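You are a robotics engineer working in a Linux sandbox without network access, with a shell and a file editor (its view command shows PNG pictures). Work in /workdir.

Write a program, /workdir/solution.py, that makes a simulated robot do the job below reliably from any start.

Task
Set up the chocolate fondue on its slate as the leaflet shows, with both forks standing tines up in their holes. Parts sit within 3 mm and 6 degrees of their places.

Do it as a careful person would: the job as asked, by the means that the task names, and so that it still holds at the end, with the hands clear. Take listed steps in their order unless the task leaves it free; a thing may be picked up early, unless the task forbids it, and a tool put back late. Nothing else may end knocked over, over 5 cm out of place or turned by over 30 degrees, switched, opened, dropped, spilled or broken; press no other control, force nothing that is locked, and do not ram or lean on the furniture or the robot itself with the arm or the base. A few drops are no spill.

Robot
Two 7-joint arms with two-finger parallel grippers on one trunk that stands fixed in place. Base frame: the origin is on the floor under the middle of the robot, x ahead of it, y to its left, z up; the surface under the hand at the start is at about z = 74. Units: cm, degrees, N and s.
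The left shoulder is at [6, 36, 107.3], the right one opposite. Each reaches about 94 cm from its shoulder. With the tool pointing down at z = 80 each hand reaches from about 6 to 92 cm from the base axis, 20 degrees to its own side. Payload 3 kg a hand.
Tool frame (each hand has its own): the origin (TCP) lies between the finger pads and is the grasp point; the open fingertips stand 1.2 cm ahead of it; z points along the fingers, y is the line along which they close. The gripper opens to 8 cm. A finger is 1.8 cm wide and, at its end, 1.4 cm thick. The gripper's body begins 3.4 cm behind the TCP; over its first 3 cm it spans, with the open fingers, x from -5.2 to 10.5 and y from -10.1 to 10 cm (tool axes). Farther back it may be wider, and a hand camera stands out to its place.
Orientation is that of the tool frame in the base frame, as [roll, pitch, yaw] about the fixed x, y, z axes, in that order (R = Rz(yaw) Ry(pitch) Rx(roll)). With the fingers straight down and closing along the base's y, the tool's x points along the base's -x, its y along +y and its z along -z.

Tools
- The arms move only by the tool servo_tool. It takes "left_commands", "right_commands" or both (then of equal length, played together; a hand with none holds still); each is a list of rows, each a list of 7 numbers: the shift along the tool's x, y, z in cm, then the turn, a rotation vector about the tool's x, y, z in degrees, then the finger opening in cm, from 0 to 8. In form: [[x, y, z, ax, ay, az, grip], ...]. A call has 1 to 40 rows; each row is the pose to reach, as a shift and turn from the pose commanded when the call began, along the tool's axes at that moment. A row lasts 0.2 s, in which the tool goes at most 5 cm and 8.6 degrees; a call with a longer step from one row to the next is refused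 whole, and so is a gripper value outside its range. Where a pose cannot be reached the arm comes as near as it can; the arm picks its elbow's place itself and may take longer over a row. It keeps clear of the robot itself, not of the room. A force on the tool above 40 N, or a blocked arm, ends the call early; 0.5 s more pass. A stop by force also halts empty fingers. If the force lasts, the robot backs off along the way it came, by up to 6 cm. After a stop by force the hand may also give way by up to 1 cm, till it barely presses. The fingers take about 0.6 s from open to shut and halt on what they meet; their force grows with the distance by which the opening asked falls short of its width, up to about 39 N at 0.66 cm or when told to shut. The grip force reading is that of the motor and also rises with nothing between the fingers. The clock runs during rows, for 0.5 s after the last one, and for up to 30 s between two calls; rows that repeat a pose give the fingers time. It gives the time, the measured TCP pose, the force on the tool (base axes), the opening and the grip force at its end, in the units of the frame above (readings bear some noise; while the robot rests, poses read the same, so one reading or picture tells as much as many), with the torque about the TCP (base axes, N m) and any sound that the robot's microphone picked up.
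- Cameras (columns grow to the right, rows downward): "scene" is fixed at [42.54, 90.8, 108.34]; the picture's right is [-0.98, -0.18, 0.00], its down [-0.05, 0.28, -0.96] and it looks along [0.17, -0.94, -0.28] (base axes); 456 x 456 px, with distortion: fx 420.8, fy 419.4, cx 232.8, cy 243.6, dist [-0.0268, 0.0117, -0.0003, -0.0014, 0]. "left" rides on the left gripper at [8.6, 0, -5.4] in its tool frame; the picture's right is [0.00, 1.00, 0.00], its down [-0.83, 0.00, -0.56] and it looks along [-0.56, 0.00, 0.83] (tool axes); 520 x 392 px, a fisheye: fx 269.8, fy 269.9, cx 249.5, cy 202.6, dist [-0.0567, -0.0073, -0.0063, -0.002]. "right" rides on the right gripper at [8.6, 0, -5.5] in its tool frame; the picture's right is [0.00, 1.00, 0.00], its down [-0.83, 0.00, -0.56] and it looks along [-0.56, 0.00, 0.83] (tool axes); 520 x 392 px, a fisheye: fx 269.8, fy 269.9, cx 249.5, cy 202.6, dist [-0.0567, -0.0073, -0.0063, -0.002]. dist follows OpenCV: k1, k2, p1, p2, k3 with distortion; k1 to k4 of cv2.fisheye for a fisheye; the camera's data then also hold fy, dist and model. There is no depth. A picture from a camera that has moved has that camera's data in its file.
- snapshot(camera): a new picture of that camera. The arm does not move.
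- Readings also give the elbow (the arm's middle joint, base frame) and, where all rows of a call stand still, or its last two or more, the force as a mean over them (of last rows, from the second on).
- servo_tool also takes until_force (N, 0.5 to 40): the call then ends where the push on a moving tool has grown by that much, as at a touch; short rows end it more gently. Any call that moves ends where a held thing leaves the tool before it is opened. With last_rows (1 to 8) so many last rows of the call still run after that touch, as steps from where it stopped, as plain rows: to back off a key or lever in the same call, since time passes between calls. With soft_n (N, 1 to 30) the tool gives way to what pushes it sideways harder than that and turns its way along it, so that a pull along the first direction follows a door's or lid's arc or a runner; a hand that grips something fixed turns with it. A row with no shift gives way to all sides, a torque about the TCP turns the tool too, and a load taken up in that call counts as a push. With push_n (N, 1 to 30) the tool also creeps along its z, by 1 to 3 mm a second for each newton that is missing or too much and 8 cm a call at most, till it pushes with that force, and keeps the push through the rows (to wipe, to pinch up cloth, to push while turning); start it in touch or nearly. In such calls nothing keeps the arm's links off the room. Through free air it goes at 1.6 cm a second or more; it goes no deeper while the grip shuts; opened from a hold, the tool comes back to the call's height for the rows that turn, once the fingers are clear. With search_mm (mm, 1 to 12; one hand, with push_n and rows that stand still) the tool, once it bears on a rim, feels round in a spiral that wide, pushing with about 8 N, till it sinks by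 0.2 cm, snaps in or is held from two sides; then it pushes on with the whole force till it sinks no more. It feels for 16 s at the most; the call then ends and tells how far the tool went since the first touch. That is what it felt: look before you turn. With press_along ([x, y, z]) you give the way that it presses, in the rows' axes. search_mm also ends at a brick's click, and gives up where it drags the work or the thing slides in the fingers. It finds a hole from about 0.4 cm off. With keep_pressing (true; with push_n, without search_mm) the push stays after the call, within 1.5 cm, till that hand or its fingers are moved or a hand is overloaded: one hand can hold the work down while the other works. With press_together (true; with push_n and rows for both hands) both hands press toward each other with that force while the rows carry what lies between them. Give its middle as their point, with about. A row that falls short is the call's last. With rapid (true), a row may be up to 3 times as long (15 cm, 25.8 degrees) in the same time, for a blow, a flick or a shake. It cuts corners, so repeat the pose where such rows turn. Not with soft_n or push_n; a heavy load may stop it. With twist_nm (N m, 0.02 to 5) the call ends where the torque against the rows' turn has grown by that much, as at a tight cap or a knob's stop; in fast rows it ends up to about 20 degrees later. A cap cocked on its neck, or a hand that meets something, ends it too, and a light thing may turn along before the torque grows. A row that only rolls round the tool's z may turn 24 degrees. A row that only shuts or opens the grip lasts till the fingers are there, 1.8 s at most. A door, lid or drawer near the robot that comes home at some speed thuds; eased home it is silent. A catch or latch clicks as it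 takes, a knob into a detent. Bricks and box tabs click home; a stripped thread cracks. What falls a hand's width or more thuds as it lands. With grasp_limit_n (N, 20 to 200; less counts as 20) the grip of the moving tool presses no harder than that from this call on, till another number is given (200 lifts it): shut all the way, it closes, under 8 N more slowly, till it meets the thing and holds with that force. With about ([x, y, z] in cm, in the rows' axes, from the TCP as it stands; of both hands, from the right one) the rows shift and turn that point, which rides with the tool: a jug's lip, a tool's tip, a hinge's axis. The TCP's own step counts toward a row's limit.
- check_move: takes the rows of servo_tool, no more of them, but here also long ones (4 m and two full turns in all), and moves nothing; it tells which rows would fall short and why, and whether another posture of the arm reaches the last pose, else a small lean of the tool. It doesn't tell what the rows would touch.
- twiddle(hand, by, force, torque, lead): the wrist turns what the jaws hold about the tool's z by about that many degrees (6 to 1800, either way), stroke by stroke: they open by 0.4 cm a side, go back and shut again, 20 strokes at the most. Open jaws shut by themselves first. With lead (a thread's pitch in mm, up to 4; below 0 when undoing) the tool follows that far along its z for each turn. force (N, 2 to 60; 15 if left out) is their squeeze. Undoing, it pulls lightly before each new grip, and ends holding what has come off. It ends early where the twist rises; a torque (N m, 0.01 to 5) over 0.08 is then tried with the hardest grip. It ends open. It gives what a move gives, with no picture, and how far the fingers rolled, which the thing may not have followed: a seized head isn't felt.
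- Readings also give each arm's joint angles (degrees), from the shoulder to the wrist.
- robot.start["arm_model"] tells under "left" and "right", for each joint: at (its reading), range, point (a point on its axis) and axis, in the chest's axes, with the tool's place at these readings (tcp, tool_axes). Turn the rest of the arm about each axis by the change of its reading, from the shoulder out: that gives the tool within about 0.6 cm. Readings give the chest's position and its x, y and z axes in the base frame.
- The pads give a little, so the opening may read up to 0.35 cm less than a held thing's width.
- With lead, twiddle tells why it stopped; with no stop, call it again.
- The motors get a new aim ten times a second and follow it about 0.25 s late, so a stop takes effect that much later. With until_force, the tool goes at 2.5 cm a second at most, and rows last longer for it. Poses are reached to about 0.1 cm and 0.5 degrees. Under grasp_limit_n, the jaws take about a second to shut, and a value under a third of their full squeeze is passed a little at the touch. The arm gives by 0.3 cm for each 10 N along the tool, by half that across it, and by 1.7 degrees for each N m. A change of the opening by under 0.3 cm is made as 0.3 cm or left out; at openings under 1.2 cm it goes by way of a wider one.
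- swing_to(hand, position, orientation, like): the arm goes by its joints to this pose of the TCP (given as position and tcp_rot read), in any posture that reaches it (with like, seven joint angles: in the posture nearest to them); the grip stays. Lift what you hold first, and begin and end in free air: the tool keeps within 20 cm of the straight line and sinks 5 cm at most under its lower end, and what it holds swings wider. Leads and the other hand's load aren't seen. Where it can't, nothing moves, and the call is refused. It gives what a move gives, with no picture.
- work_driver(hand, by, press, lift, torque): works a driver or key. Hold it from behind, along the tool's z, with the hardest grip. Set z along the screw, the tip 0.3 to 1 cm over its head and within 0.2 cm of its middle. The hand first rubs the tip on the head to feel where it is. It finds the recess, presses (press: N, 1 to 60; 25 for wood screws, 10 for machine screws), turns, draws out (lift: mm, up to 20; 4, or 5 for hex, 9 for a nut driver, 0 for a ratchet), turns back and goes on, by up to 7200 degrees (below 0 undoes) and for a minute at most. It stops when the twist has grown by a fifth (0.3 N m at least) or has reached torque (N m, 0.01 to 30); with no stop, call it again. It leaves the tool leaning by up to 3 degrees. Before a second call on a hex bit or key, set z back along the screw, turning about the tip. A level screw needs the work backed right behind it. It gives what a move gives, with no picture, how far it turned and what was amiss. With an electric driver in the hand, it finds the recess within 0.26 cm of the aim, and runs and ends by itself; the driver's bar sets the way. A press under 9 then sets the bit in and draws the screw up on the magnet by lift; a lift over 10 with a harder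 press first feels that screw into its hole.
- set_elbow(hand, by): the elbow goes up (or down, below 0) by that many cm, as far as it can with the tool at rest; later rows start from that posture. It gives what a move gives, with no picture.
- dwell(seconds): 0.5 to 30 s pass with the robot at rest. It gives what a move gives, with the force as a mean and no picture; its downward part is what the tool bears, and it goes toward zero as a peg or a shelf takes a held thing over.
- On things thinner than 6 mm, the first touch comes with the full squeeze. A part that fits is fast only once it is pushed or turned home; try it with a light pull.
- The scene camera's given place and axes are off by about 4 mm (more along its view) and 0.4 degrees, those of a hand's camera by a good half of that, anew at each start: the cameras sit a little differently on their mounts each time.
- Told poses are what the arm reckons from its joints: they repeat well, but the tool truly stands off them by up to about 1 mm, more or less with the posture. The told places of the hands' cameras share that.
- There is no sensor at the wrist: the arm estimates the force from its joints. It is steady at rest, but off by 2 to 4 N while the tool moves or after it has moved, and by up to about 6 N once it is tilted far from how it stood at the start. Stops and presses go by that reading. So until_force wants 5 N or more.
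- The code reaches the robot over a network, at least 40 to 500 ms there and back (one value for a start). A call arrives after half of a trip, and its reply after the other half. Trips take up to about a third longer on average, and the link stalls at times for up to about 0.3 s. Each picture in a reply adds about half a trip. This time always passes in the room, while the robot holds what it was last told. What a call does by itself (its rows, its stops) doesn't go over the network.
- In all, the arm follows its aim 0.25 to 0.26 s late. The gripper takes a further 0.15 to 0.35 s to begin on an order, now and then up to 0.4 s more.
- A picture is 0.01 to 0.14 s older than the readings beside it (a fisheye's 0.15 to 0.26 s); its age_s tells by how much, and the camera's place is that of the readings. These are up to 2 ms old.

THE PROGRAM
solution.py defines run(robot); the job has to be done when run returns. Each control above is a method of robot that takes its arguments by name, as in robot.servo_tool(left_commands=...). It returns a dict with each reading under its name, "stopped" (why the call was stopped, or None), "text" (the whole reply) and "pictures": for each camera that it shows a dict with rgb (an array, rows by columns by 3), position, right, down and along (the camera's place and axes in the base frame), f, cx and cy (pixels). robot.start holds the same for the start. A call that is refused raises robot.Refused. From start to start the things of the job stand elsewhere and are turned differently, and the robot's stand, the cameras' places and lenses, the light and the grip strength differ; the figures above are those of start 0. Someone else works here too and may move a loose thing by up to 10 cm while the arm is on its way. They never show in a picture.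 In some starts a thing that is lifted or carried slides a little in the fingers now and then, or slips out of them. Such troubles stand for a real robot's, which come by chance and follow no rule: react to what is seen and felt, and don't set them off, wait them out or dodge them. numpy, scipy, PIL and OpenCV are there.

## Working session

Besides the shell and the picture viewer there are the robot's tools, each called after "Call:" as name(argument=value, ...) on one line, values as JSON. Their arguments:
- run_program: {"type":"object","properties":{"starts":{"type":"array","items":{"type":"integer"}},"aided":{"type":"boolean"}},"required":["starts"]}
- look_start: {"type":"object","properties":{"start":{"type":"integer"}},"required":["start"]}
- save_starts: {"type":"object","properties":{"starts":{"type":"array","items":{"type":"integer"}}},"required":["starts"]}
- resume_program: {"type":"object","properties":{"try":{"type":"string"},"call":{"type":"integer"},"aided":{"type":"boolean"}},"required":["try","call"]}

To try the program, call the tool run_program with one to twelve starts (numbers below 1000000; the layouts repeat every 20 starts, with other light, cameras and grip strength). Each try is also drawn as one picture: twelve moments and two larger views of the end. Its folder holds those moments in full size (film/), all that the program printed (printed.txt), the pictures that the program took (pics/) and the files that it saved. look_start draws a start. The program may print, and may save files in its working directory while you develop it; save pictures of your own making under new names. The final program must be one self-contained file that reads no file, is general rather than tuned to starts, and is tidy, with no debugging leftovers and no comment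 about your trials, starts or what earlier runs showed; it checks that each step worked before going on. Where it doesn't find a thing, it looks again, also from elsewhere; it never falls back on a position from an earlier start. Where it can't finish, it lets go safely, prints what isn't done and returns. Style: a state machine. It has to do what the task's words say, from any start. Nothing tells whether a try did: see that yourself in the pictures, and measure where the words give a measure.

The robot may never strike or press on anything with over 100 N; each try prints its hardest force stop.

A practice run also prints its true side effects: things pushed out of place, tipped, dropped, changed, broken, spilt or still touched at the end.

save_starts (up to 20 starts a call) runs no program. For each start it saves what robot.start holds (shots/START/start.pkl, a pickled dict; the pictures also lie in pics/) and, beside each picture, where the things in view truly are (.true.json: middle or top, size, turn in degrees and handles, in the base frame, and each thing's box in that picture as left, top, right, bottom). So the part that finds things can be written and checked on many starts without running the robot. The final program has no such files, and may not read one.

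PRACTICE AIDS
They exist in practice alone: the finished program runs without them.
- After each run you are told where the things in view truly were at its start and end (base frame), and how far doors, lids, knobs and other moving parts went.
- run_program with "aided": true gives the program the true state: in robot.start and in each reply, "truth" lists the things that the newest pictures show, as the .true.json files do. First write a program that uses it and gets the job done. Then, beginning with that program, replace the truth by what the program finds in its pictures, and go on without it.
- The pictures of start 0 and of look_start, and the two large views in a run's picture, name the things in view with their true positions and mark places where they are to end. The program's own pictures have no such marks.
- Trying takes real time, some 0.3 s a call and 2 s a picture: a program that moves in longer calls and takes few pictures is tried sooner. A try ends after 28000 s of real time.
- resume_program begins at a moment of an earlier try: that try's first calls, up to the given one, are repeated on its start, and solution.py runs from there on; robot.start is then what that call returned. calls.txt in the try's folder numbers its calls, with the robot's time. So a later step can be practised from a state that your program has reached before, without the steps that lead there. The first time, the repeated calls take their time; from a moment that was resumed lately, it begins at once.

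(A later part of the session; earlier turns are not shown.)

```bash
cd /workdir && sed -n '/^sight ring/,/^grasp ring/p' runs/008_start105/dev.txt | grep -v "^sight\|^choose" | cut -c1-120; echo; sed -n '/^sight ring/,/^grasp ring/p' runs/008_start108/dev.txt | grep -v "^sight\|^choose"| cut -c1-120; echo; sed -n '/^sight pot/,/^grasp pot/p' runs/008_start103/dev.txt | cut -c1-120; grep -A1 "check pot s" runs/008*/dev.txt | cut -c10-150
```

```text
    [42] measure_slate slate s0.94/125 [ 0.04 -0.03  0.02 -0.   -0.02 -0.18]
approach ring t225.2
    [43] relocate ring* s0.76/170 [ 0.07  0.21  0.    0.    0.   -0.93]
    [44] relocate ring* s0.73/143 [-0.01  0.    0.    0.    0.    0.23]
    SETBACK the ring has moved
recover ring t237.6
    plan right [51.8  21.18 74.  ] [67.84  0.    0.  ] [66.79  0.    0.  ] 0.0
    [45] measure_slate slate s0.90/143 [-0.03  0.04  0.04  0.01 -0.02  0.05]
approach ring t245.5
    [46] relocate ring* s0.66/170 [0.04 0.02 0.   0.   0.   4.66]
    SETBACK the ring has moved
recover ring t248.8
    plan right [51.84 21.2  74.  ] [74.91  0.    0.  ] [46.84  0.    0.  ] 0.0
    [47] measure_slate slate s0.91/130 [ 0.02 -0.05 -0.   -0.    0.   -0.14]
approach ring t254.9
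    [48] relocate ring* s0.78/169 [-0.   -0.01  0.    0.    0.    5.47]
    [49] relocate ring* s0.79/144 [-0.05  0.05  0.    0.    0.    0.08]
    [50] relocate ring* s0.79/133 [-0.01 -0.03  0.    0.    0.   -0.16]
grasp ring t270.1

    [50] measure_slate slate s0.95/124 [-0.02  0.06  0.01 -0.    0.    0.05]
approach ring t257.7
    [51] relocate ring* s0.90/170 [ 0.16 -0.14  0.    0.    0.   -0.48]
    [52] relocate ring* s0.78/139 [ 0.05  0.06  0.    0.    0.   -0.25]
    [53] relocate ring* s0.81/125 [ 0.    0.    0.    0.    0.   -0.01]
    SETBACK the ring has moved
recover ring t275.0
    plan left [50.93 11.62 74.  ] [ 3.71 -8.    0.  ] [-87.78  -8.     0.  ] 1.0
    [54] measure_slate slate s0.94/128 [-0.01 -0.02  0.   -0.    0.   -0.1 ]
approach ring t284.8
    [55] relocate ring* s0.80/169 [-0.07 -0.03  0.    0.    0.   -3.54]
    SETBACK the ring has moved
recover ring t289.9
    plan left [50.91 11.55 74.  ] [-11.84  -8.     0.  ] [-87.88  -8.     0.  ] 1.0
    [56] measure_slate slate s0.91/129 [-0.   -0.02 -0.01 -0.    0.    0.08]
approach ring t298.1
    [57] relocate ring* s0.89/169 [0.   0.01 0.   0.   0.   0.29]
    [58] relocate ring* s0.84/139 [ 0.04  0.01  0.    0.    0.   -0.23]
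    [59] relocate ring* s0.82/127 [-0.    0.03  0.    0.    0.   -0.19]
grasp ring t315.4

sight pot t108.8
    [52] measure_slate slate s0.93/118 [ 0.04 -0.01  0.01  0.   -0.   -0.13]
approach pot t329.1
    [53] relocate pot* s0.89/139 [-0.51  0.47  0.    0.    0.    3.04]
    [54] relocate pot* s0.06/111 [-0.25  0.76  0.    0.    0.    1.49]
    [54] find pot m0.95 0.62/79 [86.08 14.7  74.  ] -116
    SETBACK the pot isn't where it was
recover pot t342.7
look_around pot t347.6
    [55] find slate m1.61 0.80/446 [72.15 -0.49 74.  ] 156
    [55] find holder m1.16 0.42/182 [ 66.09 -20.62  74.  ] -64
    [55] find pot m0.95 0.56/103 [85.28 14.51 74.  ] -93
    [56] find slate m1.51 0.77/363 [72.29 -0.59 74.  ] 156
    [56] find holder m1.69 0.90/182 [ 67.97 -22.92  74.  ] -65
    [56] find pot m1.02 0.61/136 [85.48 14.34 74.  ] -94
calibrate pot t351.5
    mounts [ 0.14  0.23 -0.31 -0.18  0.13  0.05] [-0.02 -0.03  0.01 -0.1   0.05  0.07]
choose pot t351.5
    plan left [85.48 14.34 74.  ] [40.94 15.    0.  ] [-69.31  15.     0.  ] 4.3
sight pot t351.5
    [57] measure_slate slate s0.88/85 [-0.24 -0.07 -0.   -0.   -0.    0.24]
approach pot t365.1
    [58] relocate pot* s0.89/139 [-0.43  0.43  0.    0.    0.    2.78]
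    [59] relocate pot* s0.93/124 [ 0.04 -0.01  0.    0.    0.   -0.37]
    [60] relocate pot* s0.74/115 [-0.03  0.29  0.    0.    0.    0.13]
grasp pot t382.0
start101/dev.txt:    [57] check pot s0.77/124 [-0.09  0.13  0.02 -0.07 -0.45  0.21]
start101/dev.txt-    truth [([65.4, 2.0, 85.2], 158.0, 0, [82.3, 88.0])] [64.39 -0.26 82.3 ]

start103/dev.txt:    [65] check pot s0.96/124 [-0.06 -0.13 -0.02  0.6   0.03  0.35]
start103/dev.txt-    truth [([76.7, 0.6, 85.2], 157.0, 0, [82.3, 88.0])] [75.54 -1.95 82.3 ]

start104/dev.txt:    [71] check pot s0.91/118 [ 0.15 -0.1  -0.02 -0.28  0.29 -1.74]
start104/dev.txt-    truth [([68.5, -3.4, 85.2], -9.0, 0, [82.3, 88.0])] [68.67 -0.77 82.3 ]

start105/dev.txt:    [64] check pot s0.80/125 [0.04 0.06 0.06 0.18 0.31 0.19]
start105/dev.txt-    truth [([55.6, -0.1, 85.2], -2.0, 0, [82.3, 88.0])] [55.73  2.5  82.3 ]

start106/dev.txt:    [57] check pot s0.85/127 [-0.07  0.04  0.01 -0.02  0.38  3.16]
start106/dev.txt-    truth [([63.3, -1.1, 85.2], 27.0, 0, [82.3, 88.0])] [62.2  1.3 82.3]

start107/dev.txt:    [59] check pot s0.89/127 [ 0.17  0.11 -0.03  0.12  0.81 -1.27]
start107/dev.txt-    truth [([65.3, 0.5, 85.2], -8.0, 0, [82.3, 88.0])] [65.61  2.96 82.3 ]

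start108/dev.txt:    [73] check pot s0.93/120 [ 0.03  0.07  0.   -0.15 -0.57  0.23]
start108/dev.txt-    truth [([76.3, 8.7, 85.2], -158.0, 0, [82.3, 88.0])] [77.35  6.43 82.3 ]

start109/dev.txt:    [57] check pot s0.92/125 [-0.07 -0.14 -0.02 -0.5  -0.05  1.23]
start109/dev.txt-    truth [([60.3, 5.8, 85.2], -91.0, 0, [82.3, 88.0])] [62.94  5.75 82.3 ]
```

```bash
cd /workdir && ls && cat build.sh && cat src/a_base.py src/b_arm.py
```

```text
an.py
build.sh
cam.py
dv.py
lib0.py
mont.py
pics
runs
shots
show.py
solution.py
src
start0
t1.py
t10.py
t11.py
t12.py
t13.py
t14.py
t15.py
t2.py
t3.py
t4.py
t5.py
t6.py
t7.py
t8.py
t9.py
tmp
tune.py
v.py
#!/bin/bash
cd /workdir; python - "$@" <<'P'
import sys
parts=[open(f'src/{f}.py').read().strip('\n') for f in ['a_base','b_arm','c_plan','d_view','e_find','f_job']+(['dev_wrap'] if 'dev' in sys.argv else [])]
open('solution.py','w').write('\n\n\n'.join(parts)+'\n')
P
python -c "import solution" && python -m pyflakes solution.py 2>/dev/null | head
"""Sets up the chocolate fondue on its slate, in the order of the leaflet.

Steps: candle into the recess, three legs into their bushes, ring onto the legs, pot onto the ring (handle
square to the slate, as in the leaflet's view from above), two forks tines up into their holes.
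Every part is found with the hand cameras by fitting its outline, and is measured again in the fingers
before it is put down. Units: cm, degrees, N.
"""
from collections import Counter
from dataclasses import dataclass
from enum import Enum, auto

import cv2
import numpy as np
from scipy.optimize import least_squares
from scipy.spatial.transform import Rotation

# ---------------------------------------------------------------------------------------------- the kit

TABLE = 74.0

SLATE_HALF, SLATE_HEIGHT = (10.5, 7.0), 2.0
WARMER = np.array([-3.5, 0.0])
RECESS_RADIUS, RECESS_DEPTH = 2.0, 0.6
PEG_CIRCLE = [4.6 * np.array([np.cos(a), np.sin(a)]) for a in np.radians([60, 180, 300])]
LEG_HOLES = [WARMER + offset for offset in PEG_CIRCLE]
FORK_HOLES = [np.array([8.3, 3.5]), np.array([8.3, -3.5])]
LEG_BUSH, FORK_BUSH = (0.46, 0.68), (0.59, 0.80)

HOLDER_HALF, HOLDER_HEIGHT = (4.5, 7.5), 2.6
LEG_SLOTS = [np.array([0.0, -5.5]), np.array([-2.8, 0.0]), np.array([2.8, 0.0])]
FORK_SLOTS = [np.array([-2.8, 5.5]), np.array([2.8, 5.5])]

CANDLE_RADIUS, CANDLE_HEIGHT = 1.9, 1.85
LEG_RADIUS, LEG_LENGTH, PEG_RADIUS, PEG_LENGTH = 0.7, 7.8, 0.44, 0.9
RING_OUTER, RING_INNER, RING_HOLE, RING_HEIGHT = 5.8, 3.0, 0.5, 1.0
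POT_RADIUS, POT_WALL, POT_HEIGHT, POT_FOOT = 5.0, 0.4, 5.7, 0.7
POT_HANDLE_END, POT_HANDLE_HEIGHT = 10.2, 4.45
FORK_LENGTH, FORK_HANDLE, FORK_RADIUS, FORK_SINK = 16.2, 6.7, 0.54, 1.4

# ---------------------------------------------------------------------------------------------- frames

UP = np.array([0.0, 0.0, 1.0])
FINGERS_DOWN = np.diag([-1.0, 1.0, -1.0])


def unit(v):
    return v / (np.linalg.norm(v, axis=-1, keepdims=True) + 1e-12)


def wrap(angle, period=360.0):
    return (angle + period / 2) % period - period / 2


def turn(vector):
    """Rotation matrix of a rotation vector in degrees."""
    return cv2.Rodrigues(np.radians(np.asarray(vector, float)))[0]


def frame(position=(0, 0, 0), rotation=None):
    pose = np.eye(4)
    pose[:3, 3] = position
    if rotation is not None:
        pose[:3, :3] = rotation
    return pose


def upright(xy, z=0.0, yaw=0.0):
    return frame((xy[0], xy[1], z), turn((0, 0, yaw)))


def inverse(pose):
    return frame(-pose[:3, :3].T @ pose[:3, 3], pose[:3, :3].T)


def carry(pose, points):
    return np.asarray(points, float) @ pose[:3, :3].T + pose[:3, 3]


def shifted(pose, shift):
    return frame(pose[:3, 3] + shift, pose[:3, :3])


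def at_height(pose, z):
    return shifted(pose, UP * (z - pose[2, 3]))


def yaw_of(pose):
    return np.degrees(np.arctan2(pose[1, 0], pose[0, 0]))


def tilt_of(pose):
    return np.degrees(np.arccos(np.clip(pose[2, 2], -1, 1)))


def apart(a, b):
    """Level distance between the origins of two poses."""
    return np.linalg.norm(a[:2, 3] - b[:2, 3])


def gap_between(a, b):
    """Distance and angle between two poses."""
    step = inverse(a) @ b
    return np.linalg.norm(step[:3, 3]), np.degrees(Rotation.from_matrix(step[:3, :3]).magnitude())


def tool_pose(position, yaw=0.0, lean=0.0, roll=0.0):
    """Fingers down, the camera looking toward yaw; a positive lean points the fingers that way too."""
    return frame(position, turn((0, 0, yaw)) @ turn((0, -lean, 0)) @ turn((roll, 0, 0)) @ FINGERS_DOWN)


def tool_angles(pose):
    m = pose[:3, :3] @ FINGERS_DOWN
    return np.degrees([np.arctan2(m[1, 0], m[0, 0]), np.arcsin(np.clip(m[2, 0], -1, 1)),
                       np.arctan2(m[2, 1], m[2, 2])])


def circle(radius, z, count, centre=(0, 0)):
    a = np.linspace(0, 2 * np.pi, count, endpoint=False)
    return np.c_[centre[0] + radius * np.cos(a), centre[1] + radius * np.sin(a), np.full(count, float(z))]


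# ---------------------------------------------------------------------------------------------- the arms

SIDE = {"left": 1.0, "right": -1.0}
UPPER_ARM, FOREARM, WRIST_TO_TCP, WRIST_OFFSET = 32.66, 39.28, 20.7, 8.8
FULL_REACH = UPPER_ARM + FOREARM
ROLL_RANGE = (-209.0, 119.0)


def shoulder(hand):
    return np.array([6.0, 36.0 * SIDE[hand], 107.3])


@dataclass
class Posture:
    """How an arm stands, elbow up, for a tool pose."""
    spare_reach: float
    bend: float
    roll: float
    wrist: np.ndarray
    elbow: np.ndarray

    @classmethod
    def of(cls, hand, pose):
        base, z = shoulder(hand), pose[:3, 2]
        hub = pose[:3, 3] - WRIST_TO_TCP * z
        forearm = unit(hub - base)
        for _ in range(4):
            out = unit(forearm - (forearm @ z) * z)
            wrist = hub - WRIST_OFFSET * out
            span = np.linalg.norm(wrist - base)
            line = (wrist - base) / span
            above = unit(UP - line[2] * line)
            span_cut = min(span, FULL_REACH - 1e-3)
            sag = np.arccos((FOREARM ** 2 + span_cut ** 2 - UPPER_ARM ** 2) / (2 * FOREARM * span_cut))
            elbow = wrist - FOREARM * (np.cos(sag) * line - np.sin(sag) * above)
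            sag += np.radians(12.1)
            forearm = np.cos(sag) * line - np.sin(sag) * above
        roll = SIDE[hand] * np.degrees(np.arctan2(-out @ pose[:3, 1], -out @ pose[:3, 0]))
        bend = np.degrees(np.arccos(np.clip(forearm @ z, -1, 1)))
        return cls(FULL_REACH - span, bend, wrap(roll + 45) - 45, wrist, elbow)

    def strain(self):
        """0 for an easy posture, above 1 for one that the arm can't be trusted to take."""
        spare_roll = min(self.roll - ROLL_RANGE[0], ROLL_RANGE[1] - self.roll)
        return max(0.0, (3.5 - self.spare_reach) / 2.7, (35 - self.bend) / 20, (25 - spare_roll) / 20)


def between(hand, start, end, share):
    """Poses on the straight way from start to end, turning the way that keeps the wrist off its stop."""
    first, last = tool_angles(start), tool_angles(end)
    turned = SIDE[hand] * (Posture.of(hand, end).roll - Posture.of(hand, start).roll)
    for pose, sign in ((end, 1), (start, -1)):
        dx, dy = pose[:2, 3] - shoulder(hand)[:2]
        turned += sign * np.degrees(np.arctan2(dy, dx))
    last[0] = first[0] + turned + wrap(last[0] - first[0] - turned)
    shift = end[:3, 3] - start[:3, 3]
    shares = share(np.linalg.norm(shift), np.linalg.norm(last - first))
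    return [tool_pose(start[:3, 3] + s * shift, *(first + s * (last - first))) for s in shares]


def eased(step, angle_step):
    """Shares of a move that starts and ends gently and keeps within the given steps per row."""
    def share(distance, angle):
        count = int(np.ceil(max(distance / step, angle / angle_step))) + 2
        speed = np.ones(count)
        if count > 3:
            speed[[0, -1]] = 0.5
        return np.cumsum(speed) / speed.sum()
    return share


class Setback(Exception):
    """A move that couldn't be made or was cut short."""


class Arm:
    """One arm: keeps the commanded pose, which the rows of servo_tool refer to, and the last readings."""

    def __init__(self, robot, hand):
        self.robot, self.hand = robot, hand
        self.reply = robot.start
        self.aim = self.pose
        self.opening = 8.0
        self.mount = None

    @property
    def pose(self):
        angles = Rotation.from_euler("xyz", self.reply[self.hand + "_tcp_rot"], degrees=True)
        return frame(self.reply[self.hand + "_position"], angles.as_matrix())

    @property
    def width(self):
        return self.reply[self.hand + "_gripper_width"]

    def look(self):
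        picture = self.robot.snapshot(camera=self.hand)["pictures"][self.hand]
        return View(picture, self.pose, self.width, np.eye(4) if self.mount is None else self.mount)

    def play(self, poses, **options):
        """Plays one pose per row. Returns why the arm stopped early, or None."""
        while poses:
            rows = []
            for pose in poses[:40]:
                step = inverse(self.aim) @ pose
                vector = Rotation.from_matrix(step[:3, :3]).as_rotvec(degrees=True)
                if np.linalg.norm(vector) > 170:
                    break
                rows.append([float(v) for v in (*step[:3, 3], *vector, self.opening)])
            try:
                self.reply = self.robot.servo_tool(**{self.hand + "_commands": rows}, **options)
            except self.robot.Refused as refusal:
                raise Setback(str(refusal))
            self.aim, poses = poses[len(rows) - 1], poses[len(rows):]
            stopped = self.reply["stopped"]
            if stopped:
                self.aim = self.pose
                return stopped
        return None

    def move(self, *targets, step=4.0, angle_step=8.0, **options):
        """Goes straight through the targets. Raises Setback if the last isn't reached."""
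        for _ in range(3):
            poses, start = [], self.aim
            for target in targets:
                poses += between(self.hand, start, target, eased(step, angle_step))
                start = target
            stopped = self.play(poses + [start], **options)
            if stopped:
                raise Setback(stopped)
            distance, angle = gap_between(self.pose, start)
            if distance < 0.25 and angle < 0.7:
                return
            self.aim, targets = self.pose, targets[-1:]
        if distance > 0.6 or angle > 2:
            raise Setback("the arm falls short of its aim")

    def settle(self, target):
        """Nudges the aim till the measured pose is at the target, against the joints' friction."""
        for _ in range(4):
            distance, angle = gap_between(self.pose, target)
            if apart(self.pose, target) < 0.035 and distance < 0.1 and angle < 0.3:
                return
            stopped = self.play([target @ inverse(self.pose) @ self.aim] * 3)
            if stopped:
                raise Setback(stopped)

    def lower(self, depth):
        """Sinks slowly till the tool bears on something, and tells whether it did."""
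        start = self.aim
        poses = [shifted(start, -UP * d) for d in np.arange(0.2, depth + 0.2, 0.2)]
        sag = start[2, 3] - self.pose[2, 3]
        if not self.play(poses + poses[-1:], until_force=6):
            return False
        self.aim = at_height(start, self.pose[2, 3] + sag)
        return True

    def grip(self, opening, **options):
        self.opening = opening
        self.play([self.aim] * 3, **options)
```

```bash
cd /workdir && cat src/c_plan.py src/d_view.py
```

```text
# ---------------------------------------------------------------------------------------------- clearance

CRUISE = TABLE + 22


def rod(start, end, radius):
    """A rod as a row of balls (x, y, z, radius), the end balls within its length."""
    start, end = np.array(start, float), np.array(end, float)
    inset = radius * unit(end - start)
    points = np.linspace(start + inset, end - inset, int(np.linalg.norm(end - start) / 0.7) + 2)
    return np.c_[points, np.full(len(points), radius)]


def balls(*point_sets):
    points = np.vstack(point_sets)
    return np.c_[points, np.zeros(len(points))]


def board(half, z):
    x, y = np.meshgrid(*[np.linspace(-h, h, int(h * 1.5) + 1) for h in half])
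    return balls(np.c_[x.ravel(), y.ravel(), np.full(x.size, z)])


BODIES = {
    "slate": board(SLATE_HALF, SLATE_HEIGHT),
    "holder": board(HOLDER_HALF, HOLDER_HEIGHT),
    "candle": balls(*[circle(r, z, 10) for r, z in ((CANDLE_RADIUS, 0), (CANDLE_RADIUS, CANDLE_HEIGHT), (0.3, 1.8))]),
    "leg": rod((0, 0, 0), (0, 0, LEG_LENGTH), LEG_RADIUS),
    "ring": balls(*[circle(r, z, 30) for r in (RING_INNER, RING_OUTER) for z in (0, RING_HEIGHT)]),
    "pot": np.vstack([balls(circle(3.5, 0, 16), circle(POT_RADIUS, 2.5, 30), circle(POT_RADIUS, POT_HEIGHT, 30),
                            circle(2.5, POT_HEIGHT, 10)),
                      rod((0, -POT_RADIUS, POT_HANDLE_HEIGHT), (0, -POT_HANDLE_END, POT_HANDLE_HEIGHT), 1.0)]),
    "fork": np.vstack([rod((0, 0, 0), (0, 0, FORK_HANDLE), FORK_RADIUS),
                       rod((0, 0, FORK_HANDLE), (0, 0, FORK_LENGTH), 0.35)]),
}


def body(kind, pose):
    return np.c_[carry(pose, BODIES[kind][:, :3]), BODIES[kind][:, 3]]


def gripper_boxes(opening):
    """The gripper as boxes in the tool frame: (low corner, high corner) each."""
    gap = opening / 2
    boxes = [((-2.8, -10.4, -11.0), (2.8, 10.4, -3.4)),
             ((-5.2, -1.7, -8.0), (-2.8, 1.7, -4.3)),
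             ((7.5, -1.5, -8.3), (11.0, 1.5, -4.6)),
             ((2.8, -0.5, -9.7), (8.0, 0.5, -6.8)),
             ((-4.5, -4.5, -26.0), (4.5, 9.2, -11.0))]
    for low, high in (((-0.9, gap, -0.8), (0.9, gap + 1.4, 1.2)), ((-1.1, gap, -3.4), (1.1, gap + 2.7, -0.8))):
        boxes += [(low, high), ((low[0], -high[1], low[2]), (high[0], -low[1], high[2]))]
    return np.array(boxes)


def box_corners(boxes):
    pick = np.array([[(i >> k) & 1 for k in range(3)] for i in range(8)], bool)
    return np.where(pick, boxes[:, 1:2], boxes[:, 0:1])


def clearance(hand, pose, opening, obstacles, load=None):
    """Least gap between the obstacles and the gripper, the forearm or the load (balls in the tool frame)."""
    boxes = gripper_boxes(opening)
    near = obstacles[np.linalg.norm(obstacles[:, :3] - pose[:3, 3], axis=1) < 32]
    gap = carry(pose, box_corners(boxes[:5]).reshape(-1, 3))[:, 2].min() - TABLE
    if not len(near):
        return gap
    local = carry(inverse(pose), near[:, :3])
    beyond = np.maximum(boxes[:, 0] - local[:, None], local[:, None] - boxes[:, 1])
    signed = np.linalg.norm(np.maximum(beyond, 0), axis=2) + np.minimum(beyond.max(axis=2), 0)
    fingertips = carry(pose, box_corners(boxes[5:]).reshape(-1, 3))[:, 2].min()
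    signed[near[:, 2] + near[:, 3] < fingertips - 0.1, 5:] = np.inf
    gap = min(gap, (signed.min(axis=1) - near[:, 3]).min())
    posture = Posture.of(hand, pose)
    line = posture.elbow - posture.wrist
    offset = near[:, :3] - posture.wrist
    along = np.clip(offset @ line / (line @ line), 0, 1)
    gap = min(gap, (np.linalg.norm(offset - along[:, None] * line, axis=1) - near[:, 3]).min() - 7.5)
    if load is not None:
        close = np.all((local > load[:, :3].min(axis=0) - 4) & (local < load[:, :3].max(axis=0) + 4), axis=1)
        if close.any():
            spans = np.linalg.norm(local[close, None] - load[:, :3], axis=2)
            gap = min(gap, (spans - near[close, 3:] - load[:, 3]).min())
    return gap


def burden(hand, pose, opening, obstacles, load=None, least=0.25, ample=2.0):
    """Cost of a tool pose: it grows with strain and with nearness to things, and is infinite beyond the limits."""
    strain = Posture.of(hand, pose).strain()
    if strain > 1:
        return np.inf
    gap = clearance(hand, pose, opening, obstacles, load)
    if gap < least:
        return np.inf
    return 4 * strain ** 2 + 6 * max(0.0, (ample - gap) / (ample - least)) ** 2


def route(hand, start, end, opening, obstacles, load=None):
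    """Waypoints from start to end: up, across and down. An empty hand passes high above things, a load stays low."""
    low = min(start[2, 3], end[2, 3])
    liked = max(low, CRUISE) if load is None else low
    side = np.cross(UP, unit((end[:3, 3] - start[:3, 3]) * (1, 1, 0)))
    lane = sorted((start[1, 3], end[1, 3]))
    options = sorted((abs(height - liked) + 0.4 * abs(bow), height, bow)
                     for height in liked + np.arange(-20, 30, 1.5) if height >= low - 1 for bow in (0, 7, -7, 14, -14))
    for margin in (2.0, 1.0, 0.4):
        for _, height, bow in options:
            across = [at_height(pose, max(height, pose[2, 3])) for pose in (start, end)]
            if bow:
                middle = shifted(between(hand, *across, lambda *_: [0.5])[0], bow * side)
                if not lane[0] - 4 < middle[1, 3] < lane[1] + 4:
                    continue
                across.insert(1, middle)
            poses = across + [pose for a, b in zip(across, across[1:]) for pose in between(hand, a, b, eased(1.5, 8))]
            if (all(Posture.of(hand, pose).strain() < 1.2 for pose in poses)
                    and all(clearance(hand, pose, opening, obstacles, load) > margin for pose in poses)):
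                way = [start, *across, end]
                return [b for a, b in zip(way, way[1:]) if not np.allclose(a, b)]
    return None


# ---------------------------------------------------------------------------------------------- grasps

LEANS = (0, -8, 8, -15, 15, -22, 22, 30)
JAWS = {"candle": 6.4, "leg": 3.6, "ring": 5.0, "pot": 3.0, "fork": 2.4}
SPINS = {"candle": range(0, 360, 15), "leg": range(0, 360, 15), "ring": (0, 120, 240), "pot": (0,), "fork": (0, 180)}


def grasps(kind):
    """Tool poses in the frame of an upright part, each with a cost for how little it is liked."""
    for lean in LEANS:
        tip = 1.2 * np.cos(np.radians(lean)) + 0.9 * abs(np.sin(np.radians(lean)))
        cost = (lean / 14) ** 2
        if kind == "candle":
            options = [((0, 0, RECESS_DEPTH + 0.25 + tip), yaw) for yaw in range(0, 360, 15)]
        elif kind == "leg":
            options = [((0, 0, LEG_LENGTH - PEG_LENGTH - 1.0), yaw) for yaw in range(0, 360, 15)]
        elif kind == "fork":
            options = [((0, 0, FORK_LENGTH - 2.2), yaw) for yaw in (0, 180)]
        else:
            if kind == "ring":
                radius, z, bearings = (RING_INNER + RING_OUTER) / 2, 0.15 + tip, range(0, 360, 20)
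            else:
                radius, z, bearings = POT_RADIUS - POT_WALL / 2, POT_HEIGHT - 2.0 + tip, range(-45, 226, 15)
            options = [((radius * np.cos(np.radians(b)), radius * np.sin(np.radians(b)), z), b + side)
                       for b in bearings for side in (90, -90)]
            cost *= 2
        for position, yaw in options:
            yield tool_pose(position, yaw, lean), cost


@dataclass
class Plan:
    """A hand, its pose in the part's frame, and the part's turn about the upright of its seat."""
    hand: str
    grasp: np.ndarray
    spin: float
    cost: float


def effort(hand, pose, kind, opening, obstacles, **gaps):
    """Cost of working at a tool pose and of rising from it to the height that the part is carried at."""
    risen = Posture.of(hand, shifted(pose, UP * (9 if kind in ("leg", "fork") else 5))).strain()
    if risen > 1:
        return np.inf
    twist = (Posture.of(hand, pose).roll + 20) / 150
    return burden(hand, pose, opening, obstacles, **gaps) + 2 * risen ** 2 + twist ** 2


def best_spin(hand, kind, grasp, seat, obstacles, known):
    """The cost and turn with which a part held so is best put into its seat; known keeps what was worked out."""
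    options = []
    for spin in SPINS[kind]:
        place = seat @ upright((0, 0), 0, spin) @ grasp
        key = (hand, *np.round(place[:3].ravel() * 100).astype(int))
        if key not in known:
            known[key] = effort(hand, place, kind, JAWS[kind] - 1, obstacles, least=0.1, ample=1.0)
        options.append((known[key], spin))
    return min(options)


def best_plan(kind, source, seat, obstacles, hand_costs):
    """The easiest way to take a part from its pose to its seat, or None."""
    best, known = Plan("", None, 0, np.inf), {}
    for hand, hand_cost in hand_costs.items():
        for grasp, cost in grasps(kind):
            cost += hand_cost
            if cost < best.cost:
                cost += effort(hand, source @ grasp, kind, JAWS[kind], obstacles)
            if cost < best.cost:
                place_cost, spin = best_spin(hand, kind, grasp, seat, obstacles, known)
                if cost + place_cost < best.cost:
                    best = Plan(hand, grasp, spin, cost + place_cost)
    return best if best.hand else None


# ---------------------------------------------------------------------------------------------- outlines
# An outline is an array with a row per edge point: place (3), tangent (3, the thing's inside on its left),
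# the change of colour expected from inside to outside (3, zeros for any change) and a weight.

ANY = (0.0, 0.0, 0.0)
BRIGHTER, DARKER = (0.58, 0.58, 0.58), (-0.58, -0.58, -0.58)
LESS_RED, LESS_BROWN = (-0.8, 0.4, 0.4), (-1.0, 0.0, 1.0)
SLACK = {"pot": 0.05, "candle": 0.025}


def edge_rows(points, tangents, change, weight):
    return np.c_[points, np.broadcast_to(tangents, points.shape), np.tile((*change, weight), (len(points), 1))]


def rim(radius, z, count, change=ANY, weight=1.0, centre=(0, 0)):
    points = circle(radius, z, count, centre)
    return edge_rows(points, np.cross(UP, unit(points - (*centre, z))), change, weight)


def segment(start, end, count, change=ANY, weight=1.0):
    return edge_rows(np.linspace(start, end, count), unit(np.subtract(end, start, dtype=float)), change, weight)


def flanks(start, end, radii, eye, count, change=ANY, weight=1.0):
    """The two sides of a round rod as they are seen from the eye."""
    start, end = np.array(start, float), np.array(end, float)
    axis = unit(end - start)
    toward = eye - start - ((eye - start) @ axis) * axis
    sine = min(np.mean(radii) / np.linalg.norm(toward), 0.9)
    sides = [sine * unit(toward) + sign * np.sqrt(1 - sine ** 2) * np.cross(axis, unit(toward)) for sign in (1, -1)]
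    return np.vstack([segment(start + radii[0] * sides[0], end + radii[1] * sides[0], count, change, weight),
                      segment(end + radii[1] * sides[1], start + radii[0] * sides[1], count, change, weight)])


def rectangle(half, z, weight=1.0):
    corners = np.array([(1, -1, 0), (1, 1, 0), (-1, 1, 0), (-1, -1, 0)]) * (*half, 0) + UP * z
    return np.vstack([segment(a + unit(b - a), b - unit(b - a), int(np.linalg.norm(b - a) * 1.2), ANY, weight)
                      for a, b in zip(corners, np.roll(corners, -1, axis=0))])


def far_side(rows, eye):
    return rows[np.einsum("ij,ij->i", rows[:, :2], eye[:2] - rows[:, :2]) < 0]


def pot_belly(eye):
    """The contour of the pot's rounded wall."""
    t = np.linspace(0, 1, 40)[:, None]
    profile = (1 - t) ** 2 * (4.9, 5.0) + 2 * t * (1 - t) * (5.0, 1.0) + t ** 2 * (3.65, POT_FOOT)
    rows = rim(1.0, 0.0, 48, LESS_RED, 0.3)
    grazed = np.argmax((profile[:, 0] - rows[:, :2] @ eye[:2, None]) / (eye[2] - profile[:, 1]), axis=1)
    rows[:, :3] = np.c_[rows[:, :2] * profile[grazed, :1], profile[grazed, 1]]
    return rows[grazed > 0]


def outline(kind, eye):
    """The edges of a thing in its own frame, for an eye at the given place in that frame."""
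    if kind == "slate":
        rows = [rectangle(SLATE_HALF, SLATE_HEIGHT, 0.5)]
        for holes, (inner, outer) in ((LEG_HOLES, LEG_BUSH), (FORK_HOLES, FORK_BUSH)):
            for hole in holes:
                rows += [rim(inner, SLATE_HEIGHT, 14, BRIGHTER, 1.0, hole), rim(outer, SLATE_HEIGHT, 14, DARKER, 0.8, hole)]
    elif kind == "holder":
        rows = [rectangle(HOLDER_HALF, HOLDER_HEIGHT)]
        for slots, bush in ((LEG_SLOTS, LEG_BUSH), (FORK_SLOTS, FORK_BUSH)):
            rows += [rim(bush[0], HOLDER_HEIGHT, 10, BRIGHTER, 1.0, slot) for slot in slots]
    elif kind == "candle":
        rows = [rim(CANDLE_RADIUS, CANDLE_HEIGHT, 40, DARKER), rim(CANDLE_RADIUS, 0.1, 24, ANY, 0.3)]
    elif kind == "ring":
        rows = [rim(RING_OUTER, RING_HEIGHT, 60), rim(RING_INNER, RING_HEIGHT, 36),
                rim(RING_OUTER, 0, 48, BRIGHTER, 0.6), rim(RING_INNER, 0, 24, DARKER, 0.6)]
        rows += [rim(RING_HOLE, RING_HEIGHT, 14, ANY, 1.0, hole) for hole in PEG_CIRCLE]
    elif kind == "pot":
        rows = [far_side(rim(POT_RADIUS - 0.04, POT_HEIGHT + 0.07, 60, LESS_RED), eye), pot_belly(eye),
                rim(POT_RADIUS - POT_WALL - 0.01, POT_HEIGHT, 60, np.negative(LESS_RED)),
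                flanks((0, -6.0, POT_HANDLE_HEIGHT - 0.05), (0, -9.7, POT_HANDLE_HEIGHT + 0.05), (0.84, 1.02), eye, 12,
                       LESS_RED)]
    elif kind == "leg":
        low, high, hexagon = PEG_LENGTH, LEG_LENGTH - PEG_LENGTH, 0.97 * LEG_RADIUS
        rows = [flanks((0, 0, low + 0.2), (0, 0, high - 0.2), (hexagon, hexagon), eye, 12, BRIGHTER, 0.6),
                flanks((0, 0, high + 0.3), (0, 0, LEG_LENGTH - 0.15), (PEG_RADIUS, PEG_RADIUS), eye, 3, ANY, 0.6),
                rim(hexagon, low, 20, BRIGHTER), rim(PEG_RADIUS, high, 16, DARKER),
                rim(PEG_RADIUS - 0.1, LEG_LENGTH, 12, ANY, 0.5), rim(PEG_RADIUS - 0.07, 0.03, 12, ANY, 0.5)]
    else:
        rows = [flanks((0, 0, 0.2), (0, 0, FORK_HANDLE - 0.4), (FORK_RADIUS, FORK_RADIUS), eye, 14, LESS_BROWN),
                rim(FORK_RADIUS - 0.02, 0, 24, LESS_BROWN),
                far_side(rim(FORK_RADIUS - 0.08, FORK_HANDLE, 20, LESS_BROWN), eye),
                flanks((0, 0, FORK_HANDLE + 1.3), (0, 0, FORK_LENGTH - 3), (0.15, 0.15), eye, 6, ANY, 0.4)]
    return np.vstack(rows)


TUBES = {
    "candle": [(0, CANDLE_RADIUS, 0, CANDLE_HEIGHT)],
    "leg": [(0, 0.95 * LEG_RADIUS, PEG_LENGTH, LEG_LENGTH - PEG_LENGTH), (0, PEG_RADIUS, 0, LEG_LENGTH)],
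    "ring": [(RING_INNER, RING_OUTER, 0, RING_HEIGHT)],
    "pot": [(POT_RADIUS - POT_WALL, POT_RADIUS - 0.2, 3.0, POT_HEIGHT - 0.05), (0, 3.9, 1.0, 3.1)],
    "fork": [(0, FORK_RADIUS, 0, FORK_HANDLE), (0, 0.13, FORK_HANDLE, FORK_LENGTH)],
}
BOXES = {
    "slate": [((-SLATE_HALF[0], -SLATE_HALF[1], 0), (*SLATE_HALF, SLATE_HEIGHT))],
    "holder": [((-HOLDER_HALF[0], -HOLDER_HALF[1], 0), (*HOLDER_HALF, HOLDER_HEIGHT))],
    "pot": [((-0.65, -POT_HANDLE_END, POT_HANDLE_HEIGHT - 0.55), (0.65, -POT_RADIUS, POT_HANDLE_HEIGHT + 0.55))],
}


def blocked(points, eye, boxes=(), tubes=(), grow=0.0):
    """Which lines of sight from the points to the eye pass through the boxes or upright tubes."""
    way = eye - points
    way[np.abs(way) < 1e-6] = 1e-6
    first = 0.12 / np.linalg.norm(way, axis=1)
    hit = np.zeros(len(points), bool)
    for low, high in boxes:
        a, b = (np.subtract(low, grow) - points) / way, (np.add(high, grow) - points) / way
        hit |= np.maximum(np.minimum(a, b).max(axis=1), first) < np.minimum(np.maximum(a, b).min(axis=1), 1)
    for inner, outer, low, high in tubes:
        a, b = (low - grow - points[:, 2]) / way[:, 2], (high + grow - points[:, 2]) / way[:, 2]
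        square = (way[:, :2] ** 2).sum(axis=1)
        nearest = -(points[:, :2] * way[:, :2]).sum(axis=1) / square
        miss = ((points[:, :2] + nearest[:, None] * way[:, :2]) ** 2).sum(axis=1)
        half = np.sqrt(np.maximum((outer + grow) ** 2 - miss, 0) / square)
        enter = np.maximum(np.maximum(np.minimum(a, b), nearest - half), first)
        leave = np.minimum(np.minimum(np.maximum(a, b), nearest + half), 1)
        widest = miss + square * np.maximum((enter - nearest) ** 2, (leave - nearest) ** 2)
        hit |= (enter < leave) & (widest > max(inner - grow, 0) ** 2)
    return hit


def hidden(points, eye, things, grow):
    hit = np.zeros(len(points), bool)
    for kind, pose in things:
        back = inverse(pose)
        hit |= blocked(carry(back, points), carry(back, eye), BOXES.get(kind, ()), TUBES.get(kind, ()), grow)
    return hit


# ---------------------------------------------------------------------------------------------- pictures


class View:
    """A picture of a hand's fisheye camera, with the camera's pose corrected by the calibrated mount."""

    def __init__(self, picture, tool, opening, mount):
        self.told = frame(picture["position"], np.c_[picture["right"], picture["down"], picture["along"]])
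        self.pose = self.told @ mount
        self.tool, self.opening = tool, opening
        self.focal = np.array([picture["f"], picture["fy"]])
        self.centre = np.array([picture["cx"], picture["cy"]])
        self.distortion = np.r_[np.asarray(picture["dist"])[3::-1], 1.0]
        self.rgb = cv2.GaussianBlur(np.asarray(picture["rgb"], np.float32), (0, 0), 0.6)

    @property
    def eye(self):
        return self.pose[:3, 3]

    def project(self, points):
        local = (points - self.eye) @ self.pose[:3, :3]
        radius = np.hypot(local[..., 0], local[..., 1]) + 1e-9
        angle = np.arctan2(radius, local[..., 2])
        bent = angle * np.polyval(self.distortion, np.minimum(angle, 1.3) ** 2)
        return local[..., :2] * (bent / radius)[..., None] * self.focal + self.centre

    def sample(self, pixels, image=None):
        image = self.rgb if image is None else image
        flat = pixels.reshape(len(pixels), -1, 2).astype(np.float32)
        values = cv2.remap(image, flat[..., 0], flat[..., 1], cv2.INTER_LINEAR, borderMode=cv2.BORDER_REPLICATE)
        return values.reshape(*pixels.shape[:-1], -1)

    def shows(self, points):
        """Which points lie in the picture and aren't behind the gripper."""
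        pixels = self.project(points)
        size = np.array(self.rgb.shape[1::-1])
        inside = np.all((pixels > 3) & (pixels < size - 4), axis=1)
        inside &= np.linalg.norm((pixels - self.centre) / self.focal, axis=1) < 0.95
        boxes, back = gripper_boxes(self.opening), inverse(self.tool)
        return inside & ~blocked(carry(back, points), carry(back, self.eye), [boxes[0], *boxes[5:]], grow=0.06)

    def visible_edges(self, pieces, pose, others):
        """Edge rows, in the frame of pose, of the pieces (kind, pose in that frame) that nothing hides.

        A further column tells how loosely each is to be taken, as the outline's own errors grow with nearness.
        """
        rows = []
        for kind, offset in pieces:
            edges = outline(kind, carry(inverse(pose @ offset), self.eye))
            distance = np.linalg.norm(carry(pose @ offset, edges[:, :3]) - self.eye, axis=1)
            loose = np.hypot(1, 2 * SLACK.get(kind, 0.012) * self.focal[0] / distance)
            rows.append(np.c_[carry(offset, edges[:, :3]), edges[:, 3:6] @ offset[:3, :3].T, edges[:, 6:], loose])
        rows = np.vstack(rows)
        points = carry(pose, rows[:, :3])
        own = [(kind, pose @ offset) for kind, offset in pieces]
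        keep = self.shows(points) & (points[:, 2] > TABLE - 0.3)
        return rows[keep & ~hidden(points, self.eye, own, -0.035) & ~hidden(points, self.eye, others, 0.08)]

    def normals(self, rows, pose):
        pixels = self.project(carry(pose, rows[:, :3]))
        along = unit(self.project(carry(pose, rows[:, :3] + 0.02 * rows[:, 3:6])) - pixels)
        return pixels, np.c_[-along[:, 1], along[:, 0]]

    def match(self, rows, pose, reach):
        """For each edge row: the picture's nearest fitting edge, its normal and how distinct it is (0 to 1)."""
        pixels, normals = self.normals(rows, pose)
        normals *= rows[:, 10:]
        steps = np.arange(-reach - 1, reach + 1.01, 0.5)
        line = pixels[:, None] + steps[:, None] * normals[:, None]
        along = 0.8 * normals[:, None, ::-1] * (1, -1)
        colours = sum(self.sample(line + k * along) for k in (-1, 0, 1)) / 3
        slope = (colours[:, 2:] - colours[:, :-2]) / (colours.mean(axis=1, keepdims=True) + 20)
        strength = contrast(slope, rows[:, None, 6:9])
        offsets = steps[1:-1]
        peaks = (strength[:, 1:-1] >= strength[:, :-2]) & (strength[:, 1:-1] > strength[:, 2:])
        rank = np.sqrt(strength[:, 1:-1]) * peaks * np.exp(-0.5 * (offsets[1:-1] / reach) ** 2)
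        index, best = np.arange(len(rows)), rank.argmax(axis=1) + 1
        before, peak, after = (strength[index, best + k] for k in (-1, 0, 1))
        found = offsets[best] + 0.25 * np.clip((before - after) / (before - 2 * peak + after - 1e-9), -1, 1)
        distinct = np.clip((peak - 0.025) / 0.05, 0, 1) * (rank.max(axis=1) > 0)
        return pixels + found[:, None] * normals, normals / rows[:, 10:] ** 2, distinct

    def best_offset(self, rows, pose, offsets):
        """Of the given small offsets of the pose, the one that lays the rows best on the picture's edges."""
        smooth = np.log(cv2.GaussianBlur(self.rgb, (0, 0), 1.0) + 20)
        slope_x, slope_y = (cv2.Sobel(smooth, cv2.CV_32F, *order, scale=1 / 8) for order in ((1, 0), (0, 1)))
        _, normals = self.normals(rows, pose)
        pixels = self.project(np.einsum("kij,nj->kni", pose @ offsets, np.c_[rows[:, :3], np.ones(len(rows))])[..., :3])
        x, y = self.sample(pixels, slope_x), self.sample(pixels, slope_y)
        across = contrast(x * normals[:, :1] + y * normals[:, 1:], rows[:, 6:9])
        lengthwise = contrast(x * normals[:, 1:] - y * normals[:, :1], np.zeros(3))
        edge = np.maximum(across - lengthwise, 0)
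        return offsets[np.argmax(edge / (edge + 0.06) @ rows[:, 9])]


def contrast(slope, change):
    expected = np.maximum((slope * change).sum(axis=-1), 0)
    return np.where(np.any(change, axis=-1), expected, np.linalg.norm(slope, axis=-1))


# ---------------------------------------------------------------------------------------------- fitting

ON_TABLE = (1.0, 1.0, 0.0, 0.0, 0.0, 10.0)


def offset_pose(values):
    return frame(values[:3], turn(values[3:]))


@dataclass
class Fit:
    pose: np.ndarray
    support: float = 0.0
    seen: int = 0

    def holds(self, support, seen=12):
        return self.support >= support and self.seen >= seen


def level_offsets(shift, angle, step=0.15):
    """A grid of level shifts and turns about the upright."""
    shifts = np.arange(-round(shift / step), round(shift / step) + 1) * step
    angles = np.linspace(-angle, angle, 2 * int(np.ceil(angle / (10 * step))) + 1)
    return np.array([upright((x, y), 0, a) for x in shifts for y in shifts for a in angles])


def fit(views, pieces, guess, freedom=ON_TABLE, others=(), offsets=None):
    """Fits the outline of rigidly joined pieces to the pictures.

    freedom is the spread expected in x, y, z and in the turns about them, in the frame of the guess; 0 fixes one.
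    offsets are changes of the guess that are combed first. The result tells what share of the outline was found.
    """
    start = guess
    if offsets is not None:
        rows = views[0].visible_edges(pieces, guess, others)
        if len(rows) < 8:
            return Fit(guess)
        start = guess @ views[0].best_offset(rows, guess, offsets)
    freedom = np.array(freedom, float)
    basis = np.diag(freedom)[freedom > 0]
    state = np.zeros(len(basis))
    for reach in (4.0, 3.0, 2.0, 1.5):
        pose = start @ offset_pose(state @ basis)
        sights = [(view, rows, *view.match(rows, pose, reach)) for view in views
                  for rows in [view.visible_edges(pieces, pose, others)] if len(rows)]
        if sum(len(sight[1]) for sight in sights) < 8:
            return Fit(guess)
        weights = np.concatenate([rows[:, 9] for _, rows, *_ in sights])
        distinct = np.concatenate([sight[4] for sight in sights])

        def misses(values):
            trial = start @ offset_pose(values @ basis)
            return np.concatenate([((view.project(carry(trial, rows[:, :3])) - found) * normals).sum(axis=1)
                                   for view, rows, found, normals, _ in sights])

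        miss = misses(state)
        slopes = np.array([misses(state + 0.01 * e) - miss for e in np.eye(len(basis))]).T / 0.01
        change = np.zeros(len(basis))
        for _ in range(6):
            trust = weights * distinct / (1 + ((miss + slopes @ change) / (0.4 * reach)) ** 2) ** 2
            change = -np.linalg.solve(slopes.T * trust @ slopes + np.eye(len(basis)), slopes.T * trust @ miss + state)
        state = state + change
    support = weights @ (distinct * (np.abs(misses(state)) < 0.9)) / weights.sum()
    return Fit(start @ offset_pose(state @ basis), support, len(weights))


def calibrate(views, slate, others):
    """The camera mount's error and the slate's pose, from pictures of the slate under different wrist turns."""
    pieces = [("slate", np.eye(4))]
    sights = []
    for view in views:
        own = fit([view], pieces, slate, (0.5, 0.5, 0.3, 0.5, 0.5, 2.0), others, level_offsets(0.9, 3))
        if own.holds(0.5, 60):
            rows = view.visible_edges(pieces, own.pose, others)
            sights.append((view, rows, *view.match(rows, own.pose, 1.5)))
    if len(sights) < 3:
        return None

    def misses(values):
        pose = slate @ upright(values[6:8], 0, values[8])
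        result = [values[:6] / (0.25, 0.25, 0.25, 0.3, 0.3, 0.3) * 0.5]
        for view, rows, found, normals, distinct in sights:
            view.pose = view.told @ offset_pose(values[:6])
            miss = ((view.project(carry(pose, rows[:, :3])) - found) * normals).sum(axis=1)
            result.append(miss * np.sqrt(distinct * rows[:, 9]))
        return np.concatenate(result)

    values = least_squares(misses, np.zeros(9), loss="soft_l1", f_scale=0.4).x
    return offset_pose(values[:6]), slate @ upright(values[6:8], 0, values[8])
```

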